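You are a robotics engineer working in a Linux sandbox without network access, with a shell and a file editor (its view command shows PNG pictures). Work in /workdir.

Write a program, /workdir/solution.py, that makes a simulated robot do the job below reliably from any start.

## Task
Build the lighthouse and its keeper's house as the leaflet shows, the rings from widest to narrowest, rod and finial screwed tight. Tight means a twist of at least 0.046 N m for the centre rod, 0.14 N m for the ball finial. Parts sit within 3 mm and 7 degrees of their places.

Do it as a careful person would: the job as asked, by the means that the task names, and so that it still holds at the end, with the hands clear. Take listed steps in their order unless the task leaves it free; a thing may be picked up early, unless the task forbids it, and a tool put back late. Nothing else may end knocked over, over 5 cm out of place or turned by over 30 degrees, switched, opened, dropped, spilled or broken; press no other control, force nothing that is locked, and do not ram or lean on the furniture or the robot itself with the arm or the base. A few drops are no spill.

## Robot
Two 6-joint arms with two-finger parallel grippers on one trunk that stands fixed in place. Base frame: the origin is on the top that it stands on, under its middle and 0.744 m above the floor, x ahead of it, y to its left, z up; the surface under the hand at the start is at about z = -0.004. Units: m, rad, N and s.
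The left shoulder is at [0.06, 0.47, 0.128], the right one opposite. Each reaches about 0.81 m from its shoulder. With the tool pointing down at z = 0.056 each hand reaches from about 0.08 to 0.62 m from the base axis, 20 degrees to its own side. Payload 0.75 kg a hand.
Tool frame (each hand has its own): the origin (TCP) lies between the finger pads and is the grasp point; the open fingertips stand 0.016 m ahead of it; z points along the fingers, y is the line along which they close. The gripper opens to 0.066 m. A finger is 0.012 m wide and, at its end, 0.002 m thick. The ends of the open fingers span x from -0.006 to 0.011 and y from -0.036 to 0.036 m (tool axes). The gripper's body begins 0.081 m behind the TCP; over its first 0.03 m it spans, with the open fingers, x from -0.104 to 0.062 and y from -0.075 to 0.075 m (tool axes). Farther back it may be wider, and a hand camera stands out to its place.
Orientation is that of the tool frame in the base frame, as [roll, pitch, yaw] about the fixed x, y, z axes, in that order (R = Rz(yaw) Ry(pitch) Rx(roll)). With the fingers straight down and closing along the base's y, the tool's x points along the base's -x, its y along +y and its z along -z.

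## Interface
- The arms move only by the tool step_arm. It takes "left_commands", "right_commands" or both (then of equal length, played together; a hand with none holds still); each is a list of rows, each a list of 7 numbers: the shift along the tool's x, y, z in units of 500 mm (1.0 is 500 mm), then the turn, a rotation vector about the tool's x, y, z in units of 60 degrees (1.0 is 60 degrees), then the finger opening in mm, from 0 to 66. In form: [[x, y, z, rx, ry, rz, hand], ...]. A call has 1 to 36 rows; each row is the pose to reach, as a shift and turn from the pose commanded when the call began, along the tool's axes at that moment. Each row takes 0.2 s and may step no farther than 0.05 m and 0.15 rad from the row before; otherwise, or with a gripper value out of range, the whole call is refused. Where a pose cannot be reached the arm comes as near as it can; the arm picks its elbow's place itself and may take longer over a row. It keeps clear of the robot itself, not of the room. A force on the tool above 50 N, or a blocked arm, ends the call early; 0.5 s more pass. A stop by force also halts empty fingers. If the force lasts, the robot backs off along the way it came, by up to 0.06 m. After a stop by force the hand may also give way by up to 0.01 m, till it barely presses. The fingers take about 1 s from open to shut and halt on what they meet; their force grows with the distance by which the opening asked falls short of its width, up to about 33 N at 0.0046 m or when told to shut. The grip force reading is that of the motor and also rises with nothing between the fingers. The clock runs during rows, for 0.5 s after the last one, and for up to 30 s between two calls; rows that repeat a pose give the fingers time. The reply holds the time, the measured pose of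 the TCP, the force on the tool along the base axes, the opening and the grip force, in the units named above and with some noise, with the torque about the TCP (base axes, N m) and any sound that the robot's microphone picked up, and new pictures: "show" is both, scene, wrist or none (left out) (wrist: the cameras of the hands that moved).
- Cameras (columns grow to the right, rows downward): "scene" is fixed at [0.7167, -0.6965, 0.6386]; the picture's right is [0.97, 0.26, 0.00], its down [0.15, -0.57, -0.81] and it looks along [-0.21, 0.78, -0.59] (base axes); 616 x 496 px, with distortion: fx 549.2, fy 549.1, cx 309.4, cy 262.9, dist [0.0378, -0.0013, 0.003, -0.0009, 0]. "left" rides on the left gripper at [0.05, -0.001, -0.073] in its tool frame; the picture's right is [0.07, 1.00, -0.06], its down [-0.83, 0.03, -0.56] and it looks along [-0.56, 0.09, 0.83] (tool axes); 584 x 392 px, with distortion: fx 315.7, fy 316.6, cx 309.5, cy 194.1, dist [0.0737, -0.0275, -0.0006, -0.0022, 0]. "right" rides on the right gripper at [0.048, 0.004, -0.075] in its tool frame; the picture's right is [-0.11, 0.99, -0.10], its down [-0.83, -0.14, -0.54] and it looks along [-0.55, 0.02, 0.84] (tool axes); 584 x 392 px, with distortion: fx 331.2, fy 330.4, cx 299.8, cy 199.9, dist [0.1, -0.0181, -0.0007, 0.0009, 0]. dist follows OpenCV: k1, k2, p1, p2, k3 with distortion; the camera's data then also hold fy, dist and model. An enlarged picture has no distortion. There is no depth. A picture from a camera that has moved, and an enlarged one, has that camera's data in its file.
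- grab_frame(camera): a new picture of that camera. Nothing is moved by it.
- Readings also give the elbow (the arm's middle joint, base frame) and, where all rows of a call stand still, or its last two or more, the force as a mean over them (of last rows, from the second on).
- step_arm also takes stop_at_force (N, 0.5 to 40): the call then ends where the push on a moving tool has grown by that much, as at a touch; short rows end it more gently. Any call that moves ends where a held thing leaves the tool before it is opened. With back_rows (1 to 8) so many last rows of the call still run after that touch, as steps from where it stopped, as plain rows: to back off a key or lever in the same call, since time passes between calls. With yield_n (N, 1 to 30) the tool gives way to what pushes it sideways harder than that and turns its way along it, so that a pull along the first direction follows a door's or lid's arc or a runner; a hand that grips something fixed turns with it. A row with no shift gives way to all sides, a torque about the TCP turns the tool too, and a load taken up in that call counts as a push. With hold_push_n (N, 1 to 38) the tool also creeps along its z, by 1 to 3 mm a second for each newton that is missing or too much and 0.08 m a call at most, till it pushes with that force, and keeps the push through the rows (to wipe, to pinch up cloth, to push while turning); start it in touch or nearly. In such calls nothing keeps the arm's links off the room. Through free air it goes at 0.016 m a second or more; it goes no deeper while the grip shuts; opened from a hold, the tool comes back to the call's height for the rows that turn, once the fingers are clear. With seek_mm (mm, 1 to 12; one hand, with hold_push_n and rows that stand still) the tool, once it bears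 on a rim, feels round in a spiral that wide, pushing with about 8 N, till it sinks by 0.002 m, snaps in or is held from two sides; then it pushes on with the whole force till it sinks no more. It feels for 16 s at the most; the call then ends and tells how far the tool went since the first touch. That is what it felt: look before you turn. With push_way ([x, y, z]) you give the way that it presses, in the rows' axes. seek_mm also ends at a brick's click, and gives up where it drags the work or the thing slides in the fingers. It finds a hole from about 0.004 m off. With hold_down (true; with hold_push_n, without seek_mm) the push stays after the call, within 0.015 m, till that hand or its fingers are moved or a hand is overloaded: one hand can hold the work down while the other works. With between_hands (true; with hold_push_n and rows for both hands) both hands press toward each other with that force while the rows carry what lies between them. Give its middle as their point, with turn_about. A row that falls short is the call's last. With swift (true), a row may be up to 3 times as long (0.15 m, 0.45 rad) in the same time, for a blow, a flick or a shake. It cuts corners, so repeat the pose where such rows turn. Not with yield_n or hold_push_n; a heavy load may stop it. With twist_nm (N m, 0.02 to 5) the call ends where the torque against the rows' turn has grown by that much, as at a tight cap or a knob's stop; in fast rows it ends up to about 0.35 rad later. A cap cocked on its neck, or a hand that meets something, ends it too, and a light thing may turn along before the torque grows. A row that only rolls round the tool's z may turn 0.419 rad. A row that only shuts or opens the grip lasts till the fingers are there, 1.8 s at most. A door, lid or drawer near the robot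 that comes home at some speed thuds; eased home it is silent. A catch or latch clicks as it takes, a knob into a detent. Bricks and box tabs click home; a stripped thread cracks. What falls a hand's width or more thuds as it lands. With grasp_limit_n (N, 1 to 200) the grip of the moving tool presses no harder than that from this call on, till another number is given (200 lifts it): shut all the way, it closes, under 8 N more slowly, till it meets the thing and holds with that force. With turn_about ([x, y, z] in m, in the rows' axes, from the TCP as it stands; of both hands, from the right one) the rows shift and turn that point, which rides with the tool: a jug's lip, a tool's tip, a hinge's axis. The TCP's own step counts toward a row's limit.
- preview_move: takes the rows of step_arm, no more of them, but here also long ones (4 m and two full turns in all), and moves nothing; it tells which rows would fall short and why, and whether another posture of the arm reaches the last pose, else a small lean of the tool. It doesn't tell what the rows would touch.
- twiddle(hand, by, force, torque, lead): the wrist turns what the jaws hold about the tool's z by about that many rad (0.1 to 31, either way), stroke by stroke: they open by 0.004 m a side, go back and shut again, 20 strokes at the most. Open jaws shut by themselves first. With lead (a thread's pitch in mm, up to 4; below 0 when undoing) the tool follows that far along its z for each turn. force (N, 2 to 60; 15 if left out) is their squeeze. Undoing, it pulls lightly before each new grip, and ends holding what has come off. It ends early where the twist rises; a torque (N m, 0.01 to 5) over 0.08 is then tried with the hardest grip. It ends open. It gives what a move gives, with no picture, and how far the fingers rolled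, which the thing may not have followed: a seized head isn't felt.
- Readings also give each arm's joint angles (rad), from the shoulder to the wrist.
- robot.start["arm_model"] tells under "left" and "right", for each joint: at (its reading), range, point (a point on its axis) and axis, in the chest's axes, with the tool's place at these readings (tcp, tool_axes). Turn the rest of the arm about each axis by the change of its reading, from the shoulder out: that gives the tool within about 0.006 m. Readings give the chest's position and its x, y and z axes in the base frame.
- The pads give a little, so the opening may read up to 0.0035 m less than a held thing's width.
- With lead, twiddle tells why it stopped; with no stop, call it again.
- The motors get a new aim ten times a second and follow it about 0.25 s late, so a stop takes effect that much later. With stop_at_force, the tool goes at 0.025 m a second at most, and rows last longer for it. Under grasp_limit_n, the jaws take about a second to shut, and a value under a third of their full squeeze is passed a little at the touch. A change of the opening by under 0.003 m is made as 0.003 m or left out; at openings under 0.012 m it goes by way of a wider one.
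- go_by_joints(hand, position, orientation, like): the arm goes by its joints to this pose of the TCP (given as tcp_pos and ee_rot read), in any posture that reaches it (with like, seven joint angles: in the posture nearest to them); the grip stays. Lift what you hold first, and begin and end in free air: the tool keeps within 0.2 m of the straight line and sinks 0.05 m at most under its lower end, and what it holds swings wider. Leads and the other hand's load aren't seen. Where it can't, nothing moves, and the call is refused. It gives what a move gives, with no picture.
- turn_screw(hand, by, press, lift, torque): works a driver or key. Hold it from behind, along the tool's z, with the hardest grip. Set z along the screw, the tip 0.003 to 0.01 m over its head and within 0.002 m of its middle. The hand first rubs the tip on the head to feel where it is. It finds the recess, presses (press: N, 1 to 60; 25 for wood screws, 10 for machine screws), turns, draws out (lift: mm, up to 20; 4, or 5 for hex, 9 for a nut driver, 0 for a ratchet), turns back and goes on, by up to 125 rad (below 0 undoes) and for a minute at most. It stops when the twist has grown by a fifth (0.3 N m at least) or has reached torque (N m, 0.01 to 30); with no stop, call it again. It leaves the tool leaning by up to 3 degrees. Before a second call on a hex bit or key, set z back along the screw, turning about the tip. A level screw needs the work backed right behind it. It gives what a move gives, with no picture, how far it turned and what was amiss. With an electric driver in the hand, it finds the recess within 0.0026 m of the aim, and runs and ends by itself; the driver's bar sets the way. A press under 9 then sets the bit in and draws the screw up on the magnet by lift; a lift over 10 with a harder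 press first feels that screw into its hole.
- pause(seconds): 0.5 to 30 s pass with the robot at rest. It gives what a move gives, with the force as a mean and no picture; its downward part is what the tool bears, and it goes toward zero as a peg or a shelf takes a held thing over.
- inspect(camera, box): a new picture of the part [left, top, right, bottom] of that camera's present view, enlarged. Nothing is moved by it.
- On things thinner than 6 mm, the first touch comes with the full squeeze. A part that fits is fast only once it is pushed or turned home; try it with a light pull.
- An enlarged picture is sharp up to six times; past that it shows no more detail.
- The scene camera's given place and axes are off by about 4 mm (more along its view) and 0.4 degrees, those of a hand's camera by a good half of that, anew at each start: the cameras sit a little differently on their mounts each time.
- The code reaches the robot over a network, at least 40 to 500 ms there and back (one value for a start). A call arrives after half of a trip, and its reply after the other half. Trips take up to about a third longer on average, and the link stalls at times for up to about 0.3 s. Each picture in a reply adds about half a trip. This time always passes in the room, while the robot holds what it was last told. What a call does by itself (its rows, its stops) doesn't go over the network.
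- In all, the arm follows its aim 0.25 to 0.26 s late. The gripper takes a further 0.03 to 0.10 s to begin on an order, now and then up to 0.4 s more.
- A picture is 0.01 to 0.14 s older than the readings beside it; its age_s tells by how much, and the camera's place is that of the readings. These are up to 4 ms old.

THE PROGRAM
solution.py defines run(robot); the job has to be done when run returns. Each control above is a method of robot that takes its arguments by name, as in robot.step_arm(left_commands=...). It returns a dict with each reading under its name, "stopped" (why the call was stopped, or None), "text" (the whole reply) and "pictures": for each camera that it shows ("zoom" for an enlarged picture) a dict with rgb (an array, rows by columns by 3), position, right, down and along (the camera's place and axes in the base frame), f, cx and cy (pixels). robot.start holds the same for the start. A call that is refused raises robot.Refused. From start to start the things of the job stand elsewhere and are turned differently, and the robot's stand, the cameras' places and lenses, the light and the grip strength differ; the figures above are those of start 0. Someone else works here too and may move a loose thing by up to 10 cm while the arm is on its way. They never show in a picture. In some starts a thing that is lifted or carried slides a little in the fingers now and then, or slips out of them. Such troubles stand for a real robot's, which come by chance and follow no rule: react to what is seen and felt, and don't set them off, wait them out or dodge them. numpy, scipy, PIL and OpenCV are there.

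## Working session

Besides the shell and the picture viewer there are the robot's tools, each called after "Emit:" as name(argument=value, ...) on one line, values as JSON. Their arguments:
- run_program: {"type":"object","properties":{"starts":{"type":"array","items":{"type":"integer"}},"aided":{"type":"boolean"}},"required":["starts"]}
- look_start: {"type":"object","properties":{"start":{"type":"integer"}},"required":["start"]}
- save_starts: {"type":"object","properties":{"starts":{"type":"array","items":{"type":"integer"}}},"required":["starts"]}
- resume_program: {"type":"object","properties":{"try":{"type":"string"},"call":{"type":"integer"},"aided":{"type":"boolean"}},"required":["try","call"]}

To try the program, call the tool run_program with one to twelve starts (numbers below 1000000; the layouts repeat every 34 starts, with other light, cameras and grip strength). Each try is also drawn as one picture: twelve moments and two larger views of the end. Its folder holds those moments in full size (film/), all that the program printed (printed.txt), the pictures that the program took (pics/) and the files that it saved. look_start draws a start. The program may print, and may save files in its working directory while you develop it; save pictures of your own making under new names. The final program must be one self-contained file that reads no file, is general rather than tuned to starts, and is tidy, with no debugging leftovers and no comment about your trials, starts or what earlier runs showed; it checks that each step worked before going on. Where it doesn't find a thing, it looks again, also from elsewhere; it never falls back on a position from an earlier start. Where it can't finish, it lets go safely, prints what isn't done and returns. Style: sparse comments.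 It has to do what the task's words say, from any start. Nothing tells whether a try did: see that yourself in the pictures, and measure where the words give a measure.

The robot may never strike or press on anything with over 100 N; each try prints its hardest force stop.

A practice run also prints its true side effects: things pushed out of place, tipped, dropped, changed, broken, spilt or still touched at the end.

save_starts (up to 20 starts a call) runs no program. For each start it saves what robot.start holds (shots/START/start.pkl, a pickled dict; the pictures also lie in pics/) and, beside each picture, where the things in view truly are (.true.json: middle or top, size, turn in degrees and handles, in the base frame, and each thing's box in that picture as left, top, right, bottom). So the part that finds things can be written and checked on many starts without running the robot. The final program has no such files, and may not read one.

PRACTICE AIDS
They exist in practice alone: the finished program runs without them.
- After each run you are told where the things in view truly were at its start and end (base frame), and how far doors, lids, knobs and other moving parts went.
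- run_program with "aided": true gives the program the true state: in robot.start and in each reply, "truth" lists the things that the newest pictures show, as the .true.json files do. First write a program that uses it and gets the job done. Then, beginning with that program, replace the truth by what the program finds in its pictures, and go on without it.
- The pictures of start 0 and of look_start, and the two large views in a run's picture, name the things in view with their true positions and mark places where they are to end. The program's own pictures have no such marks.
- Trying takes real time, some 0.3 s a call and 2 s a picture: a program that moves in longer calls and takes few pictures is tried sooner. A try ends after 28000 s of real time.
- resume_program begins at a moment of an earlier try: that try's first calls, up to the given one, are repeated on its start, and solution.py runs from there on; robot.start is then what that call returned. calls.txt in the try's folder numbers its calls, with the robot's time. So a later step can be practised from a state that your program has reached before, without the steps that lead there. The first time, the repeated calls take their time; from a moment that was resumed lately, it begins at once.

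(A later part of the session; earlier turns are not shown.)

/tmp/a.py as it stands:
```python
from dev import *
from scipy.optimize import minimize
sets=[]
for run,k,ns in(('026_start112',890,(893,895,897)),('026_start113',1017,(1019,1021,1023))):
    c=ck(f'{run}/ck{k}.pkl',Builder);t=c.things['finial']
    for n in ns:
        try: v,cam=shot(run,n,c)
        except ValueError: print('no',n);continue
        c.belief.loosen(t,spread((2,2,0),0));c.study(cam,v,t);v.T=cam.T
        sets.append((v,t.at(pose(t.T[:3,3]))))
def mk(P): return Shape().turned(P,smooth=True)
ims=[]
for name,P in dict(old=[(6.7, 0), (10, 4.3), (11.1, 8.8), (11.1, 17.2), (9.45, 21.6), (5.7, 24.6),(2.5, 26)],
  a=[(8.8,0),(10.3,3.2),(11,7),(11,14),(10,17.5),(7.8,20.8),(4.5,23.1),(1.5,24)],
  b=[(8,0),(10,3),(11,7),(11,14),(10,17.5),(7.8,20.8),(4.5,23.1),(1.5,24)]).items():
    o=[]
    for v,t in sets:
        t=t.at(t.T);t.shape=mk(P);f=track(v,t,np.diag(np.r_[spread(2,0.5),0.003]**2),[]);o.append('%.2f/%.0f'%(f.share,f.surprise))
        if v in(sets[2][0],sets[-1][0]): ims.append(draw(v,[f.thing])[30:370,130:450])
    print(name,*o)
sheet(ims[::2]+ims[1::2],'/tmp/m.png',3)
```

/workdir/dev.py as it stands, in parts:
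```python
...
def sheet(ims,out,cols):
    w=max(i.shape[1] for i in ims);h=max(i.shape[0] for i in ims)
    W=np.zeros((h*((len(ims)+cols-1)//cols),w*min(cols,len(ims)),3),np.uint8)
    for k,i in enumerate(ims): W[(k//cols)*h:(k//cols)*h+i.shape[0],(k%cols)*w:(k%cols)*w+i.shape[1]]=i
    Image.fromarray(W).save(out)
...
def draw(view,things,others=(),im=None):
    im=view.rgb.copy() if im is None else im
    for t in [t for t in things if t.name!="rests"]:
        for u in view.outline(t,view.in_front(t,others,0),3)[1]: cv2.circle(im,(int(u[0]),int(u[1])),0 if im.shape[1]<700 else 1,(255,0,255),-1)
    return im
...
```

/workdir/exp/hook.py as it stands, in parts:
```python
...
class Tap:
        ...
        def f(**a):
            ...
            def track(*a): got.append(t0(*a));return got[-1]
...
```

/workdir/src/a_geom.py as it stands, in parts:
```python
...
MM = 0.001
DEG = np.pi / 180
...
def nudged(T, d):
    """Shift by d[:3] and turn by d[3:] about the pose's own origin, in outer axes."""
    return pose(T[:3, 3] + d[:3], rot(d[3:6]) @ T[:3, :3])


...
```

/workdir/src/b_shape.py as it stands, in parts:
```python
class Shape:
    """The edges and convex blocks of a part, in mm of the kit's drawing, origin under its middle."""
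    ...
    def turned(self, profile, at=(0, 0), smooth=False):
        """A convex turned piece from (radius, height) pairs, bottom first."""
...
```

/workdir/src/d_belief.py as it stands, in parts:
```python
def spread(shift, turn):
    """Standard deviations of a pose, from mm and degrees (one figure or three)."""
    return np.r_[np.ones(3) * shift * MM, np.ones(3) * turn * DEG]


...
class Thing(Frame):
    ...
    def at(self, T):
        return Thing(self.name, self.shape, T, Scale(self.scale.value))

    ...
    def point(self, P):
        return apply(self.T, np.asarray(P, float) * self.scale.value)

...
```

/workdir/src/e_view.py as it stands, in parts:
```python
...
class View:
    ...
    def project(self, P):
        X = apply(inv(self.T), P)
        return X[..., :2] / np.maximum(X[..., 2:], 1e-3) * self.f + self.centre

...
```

View /tmp/m.png

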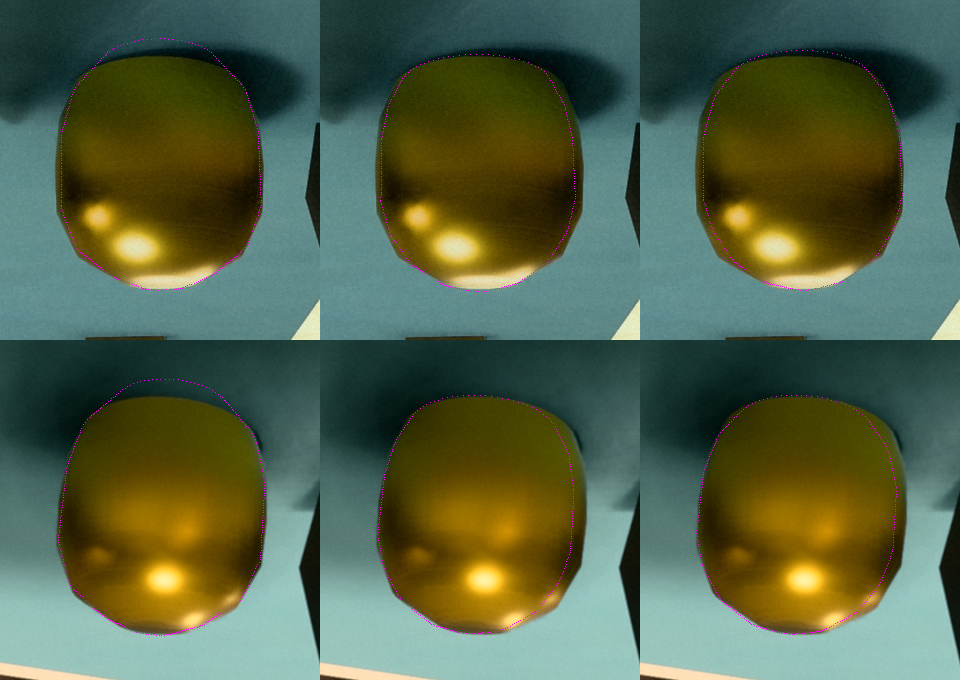

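```bash
cd /workdir && sed -i '/^def mk/,$d' /tmp/a.py && cat >> /tmp/a.py <<'E'
from scipy.optimize import least_squares
th=np.arange(72)*5*DEG;D=np.c_[np.cos(th),np.sin(th)];H=[]
for v,t in sets:
    im=cv2.GaussianBlur(v.rgb.astype(np.float32),(0,0),1.0);m=((im[...,0]-im[...,2])/(im.sum(2)+20)>-0.0).astype(np.uint8)
    m=cv2.morphologyEx(m,cv2.MORPH_OPEN,np.ones((5,5)))
    n,lab=cv2.connectedComponents(m);u=v.project(t.point((0,0,12))).astype(int);P=np.argwhere(lab==lab[u[1],u[0]])[:,::-1]+.5
    H.append((P@D.T).max(0)+.5)
def prof(x): return [(x[0],0),(x[1],x[2]),(11.4,x[3]),(x[4],x[5]),(x[6],x[7]),(x[8],x[9]),(0.5,x[10])]
a=np.arange(48)*np.pi/24
def res(x):
    P=np.array([(r*np.cos(t),r*np.sin(t),z) for r,z in prof(x) for t in a]);o=[(x[:11]-x0[:11])/2]
    for k,(v,t) in enumerate(sets):
        d=x[11+5*k:16+5*k];T=nudged(t.T,np.r_[d[:3]*MM,d[3:]*DEG,0]);o+=[((v.project(t.at(T).point(P))@D.T).max(0)-H[k]),d/(3,3,3,1,1)]
    return np.concatenate(o)
x0=np.r_[9,10.6,3,7,11.4,14,9.6,19,5,23,24,np.zeros(5*len(sets))]
r=least_squares(res,x0,loss='soft_l1');print(np.round(prof(r.x),2).tolist(),np.median(abs(r.fun)));print(r.x[11:].reshape(-1,5))
ims=[]
for v,t in sets:
    t=t.at(t.T);t.shape=Shape().turned(prof(r.x),smooth=True);f=track(v,t,np.diag(np.r_[spread(2,0.5),0.003]**2),[]);print('%.2f/%.0f'%(f.share,f.surprise),end=' ');ims.append(draw(v,[f.thing])[30:370,130:450])
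sheet(ims[1:3]+ims[4:],'/tmp/m.png',4)
E
./py /tmp/a.py
```

```text
[[10.44, 0.0], [10.59, 2.98], [11.4, 4.43], [11.37, 13.35], [9.42, 17.79], [5.35, 20.69], [0.5, 21.42]] 0.45845628572351416
[[ 0.46 -8.73 -2.65 41.22  7.09]
 [ 0.11 -1.42  3.81 -5.95 -1.  ]
 [ 0.09 -1.22  4.21 -7.13 -1.48]
 [ 0.96  0.16  3.64  0.58 -3.58]
 [ 0.85  0.14  3.97  1.32 -5.48]
 [ 0.82  0.16  4.07  1.16 -5.3 ]]
1.00/3 0.97/4 0.87/4 0.95/3 0.98/3 0.99/5 
```

View /tmp/m.png

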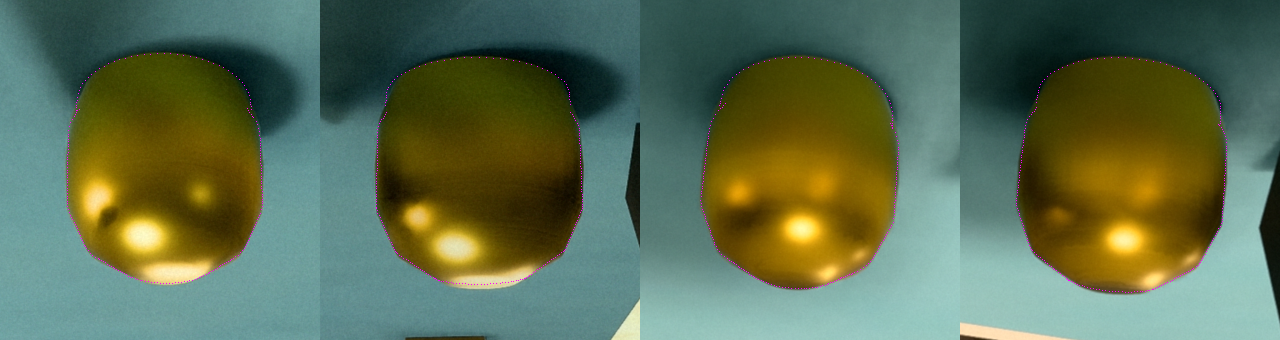

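```bash
cd /workdir && ls && wc -l src/*.py exp/hook.py exp/full.py && cat build.sh
```

```text
__pycache__
build.sh
cal_views.pkl
calib.py
dev.py
ed.py
exp
kin.py
layouts.pkl
lg.sh
lint.py
models.py
mont.py
obs_hand.pkl
obs_rock.pkl
obs_scene.pkl
old
pano
par.json
pics
py
resume.txt
runs
shots
solution.py
src
start0
t1.py
t10.py
t11.py
t12.py
t2.py
t3.py
t4.py
t5.py
t6.py
t7.py
t8.py
t9.py
truth.py
v
   171 src/a_geom.py
   129 src/b_shape.py
   106 src/c_kit.py
   128 src/d_belief.py
   231 src/e_view.py
    82 src/e_zfind.py
   192 src/f_arm.py
   187 src/g_cell.py
   165 src/h_plan.py
   165 src/i_find.py
   139 src/j_hand.py
   180 src/k_fit.py
    85 src/l_job.py
    81 exp/hook.py
    30 exp/full.py
  2071 total
#!/bin/bash
cat src/[a-y]_*.py "${@:-src/z_run.py}" > solution.py; python3 -m py_compile solution.py
```

```bash
cd /workdir && cat src/a_geom.py src/b_shape.py src/c_kit.py
```

```text
import copy
import itertools
from functools import cached_property, lru_cache
from types import SimpleNamespace

import cv2
import numpy as np
from scipy.linalg import block_diag
from scipy.spatial import ConvexHull
from scipy.spatial.transform import Rotation

MM = 0.001
DEG = np.pi / 180
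EX, EY, EZ = np.eye(3)


def unit(v):
    v = np.asarray(v, float)
    return v / np.maximum(np.linalg.norm(v, axis=-1, keepdims=True), 1e-12)


def norm(v):
    return float(np.linalg.norm(v))


def wrap(a):
    return (a + np.pi) % (2 * np.pi) - np.pi


def rot(v):
    return cv2.Rodrigues(np.asarray(v, float))[0]


def rotvec(R):
    return Rotation.from_matrix(R).as_rotvec()


def rz(a):
    c, s = np.cos(a), np.sin(a)
    return np.array([[c, -s, 0], [s, c, 0], [0, 0, 1.0]])


def ry(a):
    c, s = np.cos(a), np.sin(a)
    return np.array([[c, 0, s], [0, 1.0, 0], [-s, 0, c]])


def pose(p=(0, 0, 0), R=np.eye(3)):
    T = np.eye(4)
    T[:3, :3], T[:3, 3] = R, p
    return T


def inv(T):
    return pose(-T[:3, :3].T @ T[:3, 3], T[:3, :3].T)


def apply(T, P):
    return np.asarray(P) @ T[:3, :3].T + T[:3, 3]


def shifted(T, d):
    return pose(T[:3, 3] + d, T[:3, :3])


def nudged(T, d):
    """Shift by d[:3] and turn by d[3:] about the pose's own origin, in outer axes."""
    return pose(T[:3, 3] + d[:3], rot(d[3:6]) @ T[:3, :3])


def gap(A, B):
    """The nudge that takes A to B."""
    return np.r_[B[:3, 3] - A[:3, 3], rotvec(B[:3, :3] @ A[:3, :3].T)]


def cross(a, b):
    a, b = np.asarray(a), np.asarray(b)
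    return a[..., [1, 2, 0]] * b[..., [2, 0, 1]] - a[..., [2, 0, 1]] * b[..., [1, 2, 0]]


def carried(r):
    """Maps the nudge of a pose to that of a point which rides on it, r away."""
    J = np.eye(6)
    J[:3, 3:] = cross(r, np.eye(3))
    return J


def swing(a, b):
    """The least rotation that takes direction a to direction b."""
    c = cross(a, b)
    if norm(c) < 1e-9:
        return np.eye(3) if a @ b > 0 else rot(unit(cross(a, [0.3, 0.5, 0.8])) * np.pi)
    return rot(unit(c) * np.arctan2(norm(c), a @ b))


def angle(a, b):
    return float(np.arctan2(norm(cross(a, b)), a @ b))


def yaw_of(T):
    return float(np.arctan2(T[1, 0], T[0, 0]))


def hand_axes(heading, lean):
    """Fingers down, then leant so that they point towards the heading."""
    return rz(heading) @ ry(np.pi - lean)


class Chain:
    """Kinematics of one arm: waist, shoulder, elbow and a ball wrist."""
    JOINTS = [0, 1, 3, 4, 5, 6]

    def __init__(self, model, chest):
        at, points = np.array(model['at'])[self.JOINTS], np.array(model['point'])[self.JOINTS] + chest
        side = np.sign(model['axis'][0][2])
        self.sign = np.array([side, 1, 1, side, 1, side])
        self.low, self.high = np.array(model['range'])[self.JOINTS].T
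        self.shoulder = points[1]
        upper = points[2] - points[1]
        self.lengths = np.array([norm(upper), norm(points[4] - points[2]),
                                 norm(np.array(model['tcp']) + chest - points[4])])
        out = upper[:2] @ [np.cos(side * at[0]), np.sin(side * at[0])]
        self.crank = np.arctan2(out, upper[2]) - at[1]

    def frames(self, q):
        """The tool's pose, and a point on each joint's axis and its direction."""
        a = q * self.sign
        R0 = rz(a[0])
        elbow = self.shoulder + R0 @ ry(a[1] + self.crank)[:, 2] * self.lengths[0]
        R2 = R0 @ ry(a[1] + a[2])
        wrist = elbow + R2[:, 2] * self.lengths[1]
        R3 = R2 @ rz(a[3])
        R = R3 @ ry(a[4]) @ rz(a[5])
        points = np.array([self.shoulder, self.shoulder, elbow, wrist, wrist, wrist])
        axes = np.array([EZ, R0[:, 1], R0[:, 1], R2[:, 2], R3[:, 1], R[:, 2]]) * self.sign[:, None]
        return pose(wrist + R[:, 2] * self.lengths[2], R), points, axes

    def fk(self, q):
        return self.frames(q)[0]

    def jacobian(self, q):
        T, points, axes = self.frames(q)
        return np.vstack([cross(axes, T[:3, 3] - points).T, axes.T])

    def gravity(self, q):
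        """Roughly the torque of the arm's own weight at each joint."""
        T, points, axes = self.frames(q)
        masses = ((0.8, (points[1] + points[2]) / 2, 2), (0.8, (points[2] + points[3]) / 2, 4),
                  (1.0, apply(T, [-0.01, 0, -0.12]), 6))
        return sum((cross(at - points, -9.81 * kg * EZ) * axes).sum(1) * (np.arange(6) < n) for kg, at, n in masses)

    def refine(self, q, T):
        for _ in range(2):
            J = self.jacobian(q)
            q = q + J.T @ np.linalg.solve(J @ J.T + 1e-4 * np.eye(6), gap(self.fk(q), T))
        return q

    def ik(self, T):
        """The postures with the elbow up: wrist bent down, and bent up."""
        upper, fore, hand = self.lengths
        w = T[:3, 3] - T[:3, 2] * hand - self.shoulder
        cosine = (w @ w - upper ** 2 - fore ** 2) / (2 * upper * fore)
        if abs(cosine) > 0.998:
            return []
        bend = np.arccos(cosine)
        lift = np.arctan2(np.hypot(w[0], w[1]), w[2]) - np.arctan2(fore * np.sin(bend), upper + fore * cosine)
        waist = np.arctan2(w[1], w[0])
        W = (rz(waist) @ ry(lift + bend)).T @ T[:3, :3]
        a = np.array([waist, lift - self.crank, bend + self.crank, np.arctan2(W[1, 2], W[0, 2]),
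                      np.arccos(np.clip(W[2, 2], -1, 1)), np.arctan2(W[2, 1], -W[2, 0])])
        return [self.sign * a, self.sign * np.r_[a[:3], wrap(a[3] + np.pi), -a[4], wrap(a[5] + np.pi)]]


class Shape:
    """The edges and convex blocks of a part, in mm of the kit's drawing, origin under its middle."""

    def __init__(self):
        self.rims, self.flanks, self.wires, self.lines, self.hulls = [], [], [], [], []
        self.clear = False

    def block(self, points):
        self.hulls.append(ConvexHull(np.array(points, float)))
        return self

    @cached_property
    def corners(self):
        return np.vstack([hull.points[hull.vertices] for hull in self.hulls])

    @cached_property
    def planes(self):
        faces = [np.unique(hull.equations.round(4), axis=0) for hull in self.hulls]
        most = max(len(f) for f in faces)
        return np.array([np.resize(f, (most, 4)) for f in faces]).transpose(1, 0, 2)

    @cached_property
    def skin(self):
        """Points all over the surface."""
        spacing = max(6.0, np.median(np.ptp(self.corners, axis=0)) / 12)
        points = [self.corners] + [np.c_[r * np.cos(a), r * np.sin(a), z + 0 * a]
                                   for r, z, _ in self.wires for a in [np.arange(0, 2 * np.pi, 0.2)]]
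        for hull in self.hulls:
            for a, b, c in hull.points[hull.simplices]:
                n = int(max(norm(b - a), norm(c - a), norm(c - b)) / spacing) + 1
                u, v = np.array(np.triu_indices(n + 1)) / n
                points.append(a + np.outer(u, b - a) + np.outer(1 - v, c - a))
        points = np.vstack(points)
        first = np.unique(np.floor(points / spacing), axis=0, return_index=True)[1]
        return points[np.sort(first)]

    def turned(self, profile, at=(0, 0), smooth=False):
        """A convex turned piece from (radius, height) pairs, bottom first."""
        p = np.array(profile, float)
        step = np.diff(np.vstack([[0, p[0, 1]], p, [0, p[-1, 1]]]), axis=0)
        normal = unit(np.c_[step[:, 1], -step[:, 0]])
        self.rims += [(*at, *p[k], *normal[k], *normal[k + 1], smooth) for k in range(len(p))]
        self.flanks += [(*at, *p[k], *p[k + 1]) for k in range(len(p) - 1)]
        a = np.arange(16) * np.pi / 8
        return self.block([(at[0] + r * np.cos(t), at[1] + r * np.sin(t), z) for r, z in p for t in a])

    def peg(self, at, z, height=8.0, radius=2.8):
        return self.turned([(radius, z), (radius, z + height - 0.9), (radius - 0.9, z + height)], at, True)

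    def circle(self, radius, z, facing):
        """A circle on a face that looks up (1) or down (-1), or seen from all sides (0)."""
        self.rims.append((0, 0, radius, z, 0, facing or 1, 0, facing or -1, False))
        return self

    def wire(self, radius, z, half):
        self.wires.append((radius, z, half))
        return self

    def bore(self, radius, top):
        return self.circle(radius, top, 1).circle(radius, 0, -1)

    def faceted(self, points, smooth=False):
        points = np.array(points, float)
        hull = ConvexHull(points)
        for k, corners in enumerate(hull.simplices):
            for m, other in enumerate(hull.neighbors[k]):
                a, b = hull.equations[k, :3], hull.equations[other, :3]
                if other > k and a @ b < 0.99:
                    self.lines.append((*points[np.delete(corners, m)], a, b, smooth))
        return self.block(points)

    def patch(self, points, normal):
        points = np.array(points, float)
        self.lines += [(a, b, normal, normal, False) for a, b in zip(points, np.roll(points, 1, 0))]
        return self

    def edges(self, eye, spacing):
        """Points and tangents of the edges that face the eye, and whether each is an outline."""
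        out = []
        for x, y, r, z, ar, az, br, bz, smooth in self.rims:
            n = int(np.clip(2 * np.pi * r / spacing, 10, 90))
            a = (np.arange(n) + 0.5) * 2 * np.pi / n
            radial = np.c_[np.cos(a), np.sin(a), np.zeros(n)]
            P = radial * r + (x, y, z)
            sight = unit(eye - P)
            across = (sight * radial).sum(1)
            first, second = across * ar + sight[:, 2] * az > 0, across * br + sight[:, 2] * bz > 0
            keep = (first ^ second) if smooth else (first | second)
            out.append((P[keep], cross(EZ, radial[keep]), (first ^ second)[keep]))
        for r, z, half in self.wires:
            n = int(np.clip(np.pi * r / spacing, 10, 60))
            a = (np.arange(n) + 0.5) * 2 * np.pi / n
            P, t = np.c_[r * np.cos(a), r * np.sin(a), np.full(n, z)], np.c_[-np.sin(a), np.cos(a), np.zeros(n)]
            out += [(P + side * unit(cross(t, eye - P)), t, np.zeros(n, bool)) for side in (half, -half)]
        for x, y, r0, z0, r1, z1 in self.flanks:
            e = eye - (x, y, z0)
            c = (r0 + (r1 - r0) / (z1 - z0) * e[2]) / max(np.hypot(e[0], e[1]), 1e-6)
            if abs(c) < 1:
                for a in np.arctan2(e[1], e[0]) + np.arccos(c) * np.array([1, -1]):
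                    radial = np.array([np.cos(a), np.sin(a), 0])
                    out.append(along(radial * r0 + (x, y, z0), radial * r1 + (x, y, z1), spacing, True))
        for A, B, a, b, smooth in self.lines:
            first, second = (eye - A) @ a > 0, (eye - A) @ b > 0
            if first != second or (first and not smooth):
                out.append(along(A, B, spacing, first != second))
        return [np.concatenate(part) for part in zip(*out)]

    def hides(self, eye, P, grow):
        """Which of the points lie behind this shape, seen from the eye."""
        normals = self.planes[..., :3]
        start = (normals @ eye + self.planes[..., 3] - grow)[..., None]
        rate = normals @ (P - eye).T
        t = -start / np.where(np.abs(rate) < 1e-9, 1e-9, rate)
        enter, leave = np.where(rate < 0, t, 0).max(0), np.where(rate >= 0, t, 1).min(0)
        return (enter.clip(0) < leave.clip(None, 1)).any(0)

    def distance(self, P):
        return (self.planes[..., :3] @ P.T + self.planes[..., 3:]).max(0).min(0)


def along(A, B, spacing, outline):
    n = int(np.clip(round(norm(B - A) / spacing), 1, 80))
    return A + np.outer((np.arange(n) + 0.5) / n, B - A), np.tile(unit(B - A), (n, 1)), np.full(n, outline)


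def box(x, y, z):
    return list(itertools.product(x, y, z))


KIT_SCALE = 0.9625 * MM
MAT = 6.5 * MM
ROCK_TOP, ROD_TOP, STUD = 17.8, 217.0, 11.7
STUD_AT, SPRUCE_AT, HOUSE_AT = (58.8, -1.7), (-85.9, 27.9), (-29.7, -13.3)
RINGS = [f'ring {k + 1}' for k in range(7)]
# In the leaflet's order: each part, what it sits on, where, and how far what goes into it stands above that place.
SEATS = {'spruce': ('rock', (*SPRUCE_AT, ROCK_TOP), 8), 'house': ('rock', (*HOUSE_AT, ROCK_TOP), 8),
         'roof': ('house', (0, 0, 32), 8), 'chimney': ('roof', (0, 0, 21), 8),
         'rod': ('rock', (*STUD_AT, ROCK_TOP), STUD),
         **{name: ('rod', (0, 0, z), ROD_TOP + STUD - z) for name, z in
            zip(RINGS + ['gallery', 'lens', 'glazing', 'cap', 'finial'], [*range(0, 169, 24), 178, 173.2, 203, 221])}}
SQUARE, PEGGED, SCREWED = ('house', 'roof'), ('spruce', 'house', 'roof', 'chimney'), ('rod', 'finial')
SIDES = {'house': [EX, -EX, EY, -EY, EZ], 'roof': [EX, -EX, (0, 16, 17)], 'spruce': [(1, 0, 0.28)]}


def rock_shape():
    rim = np.array([(-108.5, 48.8), (-113.1, -21.0), (-84.0, -55.8), (-5.9, -65.6), (83.5, -57.4), (120.4, -20.5),
                    (114.4, 32.4), (63.8, 60.9), (-44.7, 62.7)])
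    shape = Shape().faceted([(*p, z) for p in rim for z in (0.8, 16.2)] + [(*p, 17.5) for p in rim - 1.2 * unit(rim)],
                            smooth=True)
    for at in (SPRUCE_AT, np.add(HOUSE_AT, (14, 0)), np.add(HOUSE_AT, (-14, 0))):
        shape.peg(at, 17.5)
    return shape.peg(STUD_AT, 17.5, 11.5)


def house_shape():
    shape = Shape().faceted(box((-26, 26), (-21, 21), (0.3, 31.7)))
    for side in (1, -1):
        shape.patch([(side * 26, y, z) for y, z in oblong(-5, 5, 11.8, 22.8)], side * EX)
        for opening in (oblong(-20, -12, 11.8, 22.8), oblong(-5.1, 5.1, 0.4, 21), oblong(12, 20, 11.8, 22.8)):
            shape.patch([(x, side * 21, z) for x, z in opening], side * EY)
        shape.peg((side * 14, 0), 31.7)
    return shape


def leaflet_shape():
    """An A3 card that leans back on a foot, in true mm; it faces along x."""
    up = np.array([-np.sin(31 * DEG), 0, np.cos(31 * DEG)])
    face = [y * EY + h * up for y, h in oblong(-209, 209, 0, 300)]
    return Shape().patch(face, cross(EY, up)).block(face + [p - 4 * EX for p in face])


def glazing_shape():
    shape = Shape().turned([(17.6, 0), (17.6, 30)]).circle(17.6, 2.7, 0).circle(17.6, 0, 0)
    shape.clear = True
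    return shape


def oblong(left, right, low, high):
    return [(left, low), (right, low), (right, high), (left, high)]


@lru_cache(None)
def shape_of(name):
    if name in RINGS:
        less = 1.6 * RINGS.index(name)
        return Shape().turned([(29 - less, 0.3), (27.43 - less, 23.65)]).bore(6.46, 23.65)
    return {
        'rock': rock_shape,
        'house': house_shape,
        'glazing': glazing_shape,
        'leaflet': leaflet_shape,
        'mat': lambda: Shape().patch([(x, y, 6.7) for x, y in oblong(-149, 149, -418, 418)], EZ)
        .block(box((-149, 149), (-418, 418), (0, 6.7))),
        'rests': lambda: Shape().block(box((41, 55), (-16, 16), (0, 15))).block(box((191, 205), (-16, 16), (0, 15))),
        'spruce': lambda: Shape().turned([(15.45, 0), (15.9, 10.4), (10.35, 23.8)], smooth=True)
        .turned([(12.9, 23.8), (6.1, 39.75)]).turned([(8.9, 39.75), (0.6, 60)]),
        'roof': lambda: Shape().faceted(box((-28, 28), (-25, 25), (0, 4.9)) + box((-28, 28), (-8, 8), (21,)))
        .peg((0, 0), 21),
        'chimney': lambda: Shape().turned([(7.37, 0), (7.37, 16.9)]).turned([(8.4, 16.9), (8.4, 21)])
        .circle(4.9, 21, 1),
        'rod': lambda: Shape().turned([(5.9, 0), (5.9, ROD_TOP - 1.7), (4.2, ROD_TOP)], smooth=True)
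        .peg((0, 0), ROD_TOP, 11.3),
        'gallery': lambda: Shape().turned([(28, 0), (28, 5.2)]).turned([(12.9, 5.2), (12.9, 9.7)]).bore(6.46, 9.7)
        .wire(26.6, 17.3, 0.6).wire(26.6, 11.75, 0.6),
        'lens': lambda: Shape().turned([(9.85, 0), (11.36, 2.5), (11.36, 18.7), (9.85, 21)], smooth=True).bore(6.4, 21),
        'cap': lambda: Shape().turned([(22, 0), (22, 7.9), (10.5, 18)]).bore(6.5, 18),
        'finial': lambda: Shape().turned([(6.7, 0), (10, 4.3), (11.1, 8.8), (11.1, 17.2), (9.45, 21.6), (5.7, 24.6),
                                          (2.5, 26)], smooth=True),
    }[name]()


@lru_cache(None)
def finger_shape(opening):
    """Both fingers in tool axes, in mm."""
    shape, w = Shape(), opening / 2
    for side in (1, -1):
        shape.faceted(box((6.3, -3.5), (side * w, side * (w + 1.9)), (16,))
                      + box((18.2, -26), (side * (w + 6.3), side * (w + 28.6)), (-45,)))
        shape.block(box((12, -19), (side * (w + 7), side * (w + 27)), (-68,))
                    + box((24, -25), (side * (w + 6), side * (w + 27)), (-42,))
                    + box((13, -15), (side * (w + 4), side * (w + 17)), (-18,)))
    shape.lines = [line for line in shape.lines if max(line[0][2], line[1][2]) > 0]
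    return shape


PALM = (Shape().block(box((-20, 14), (-76, 76), (-66, -90)) + box((-34, 28), (-20, 20), (-90, -98)))
        .block(box((-36, 28), (-24, 24), (-90, -150)) + box((-22, 22), (-28, 28), (-220,)))
        .block([(x, y, z) for x, z in ((-103, -83), (-114, -113), (-68, -135), (-30, -128), (-30, -110))
                for y in (-24, 24)])
        .block(box((25, 62), (-11, 11), (-66, -92))))
FOREARM = Shape().block(box((-28, 28), (-32, 32), (-25, 315)))
UPPER_ARM = Shape().block(box((-50, 35), (-45, 45), (60, 325)))
TRUNK = Shape().block(box((-80, 80), (-80, 80), (-128, 30)))
```

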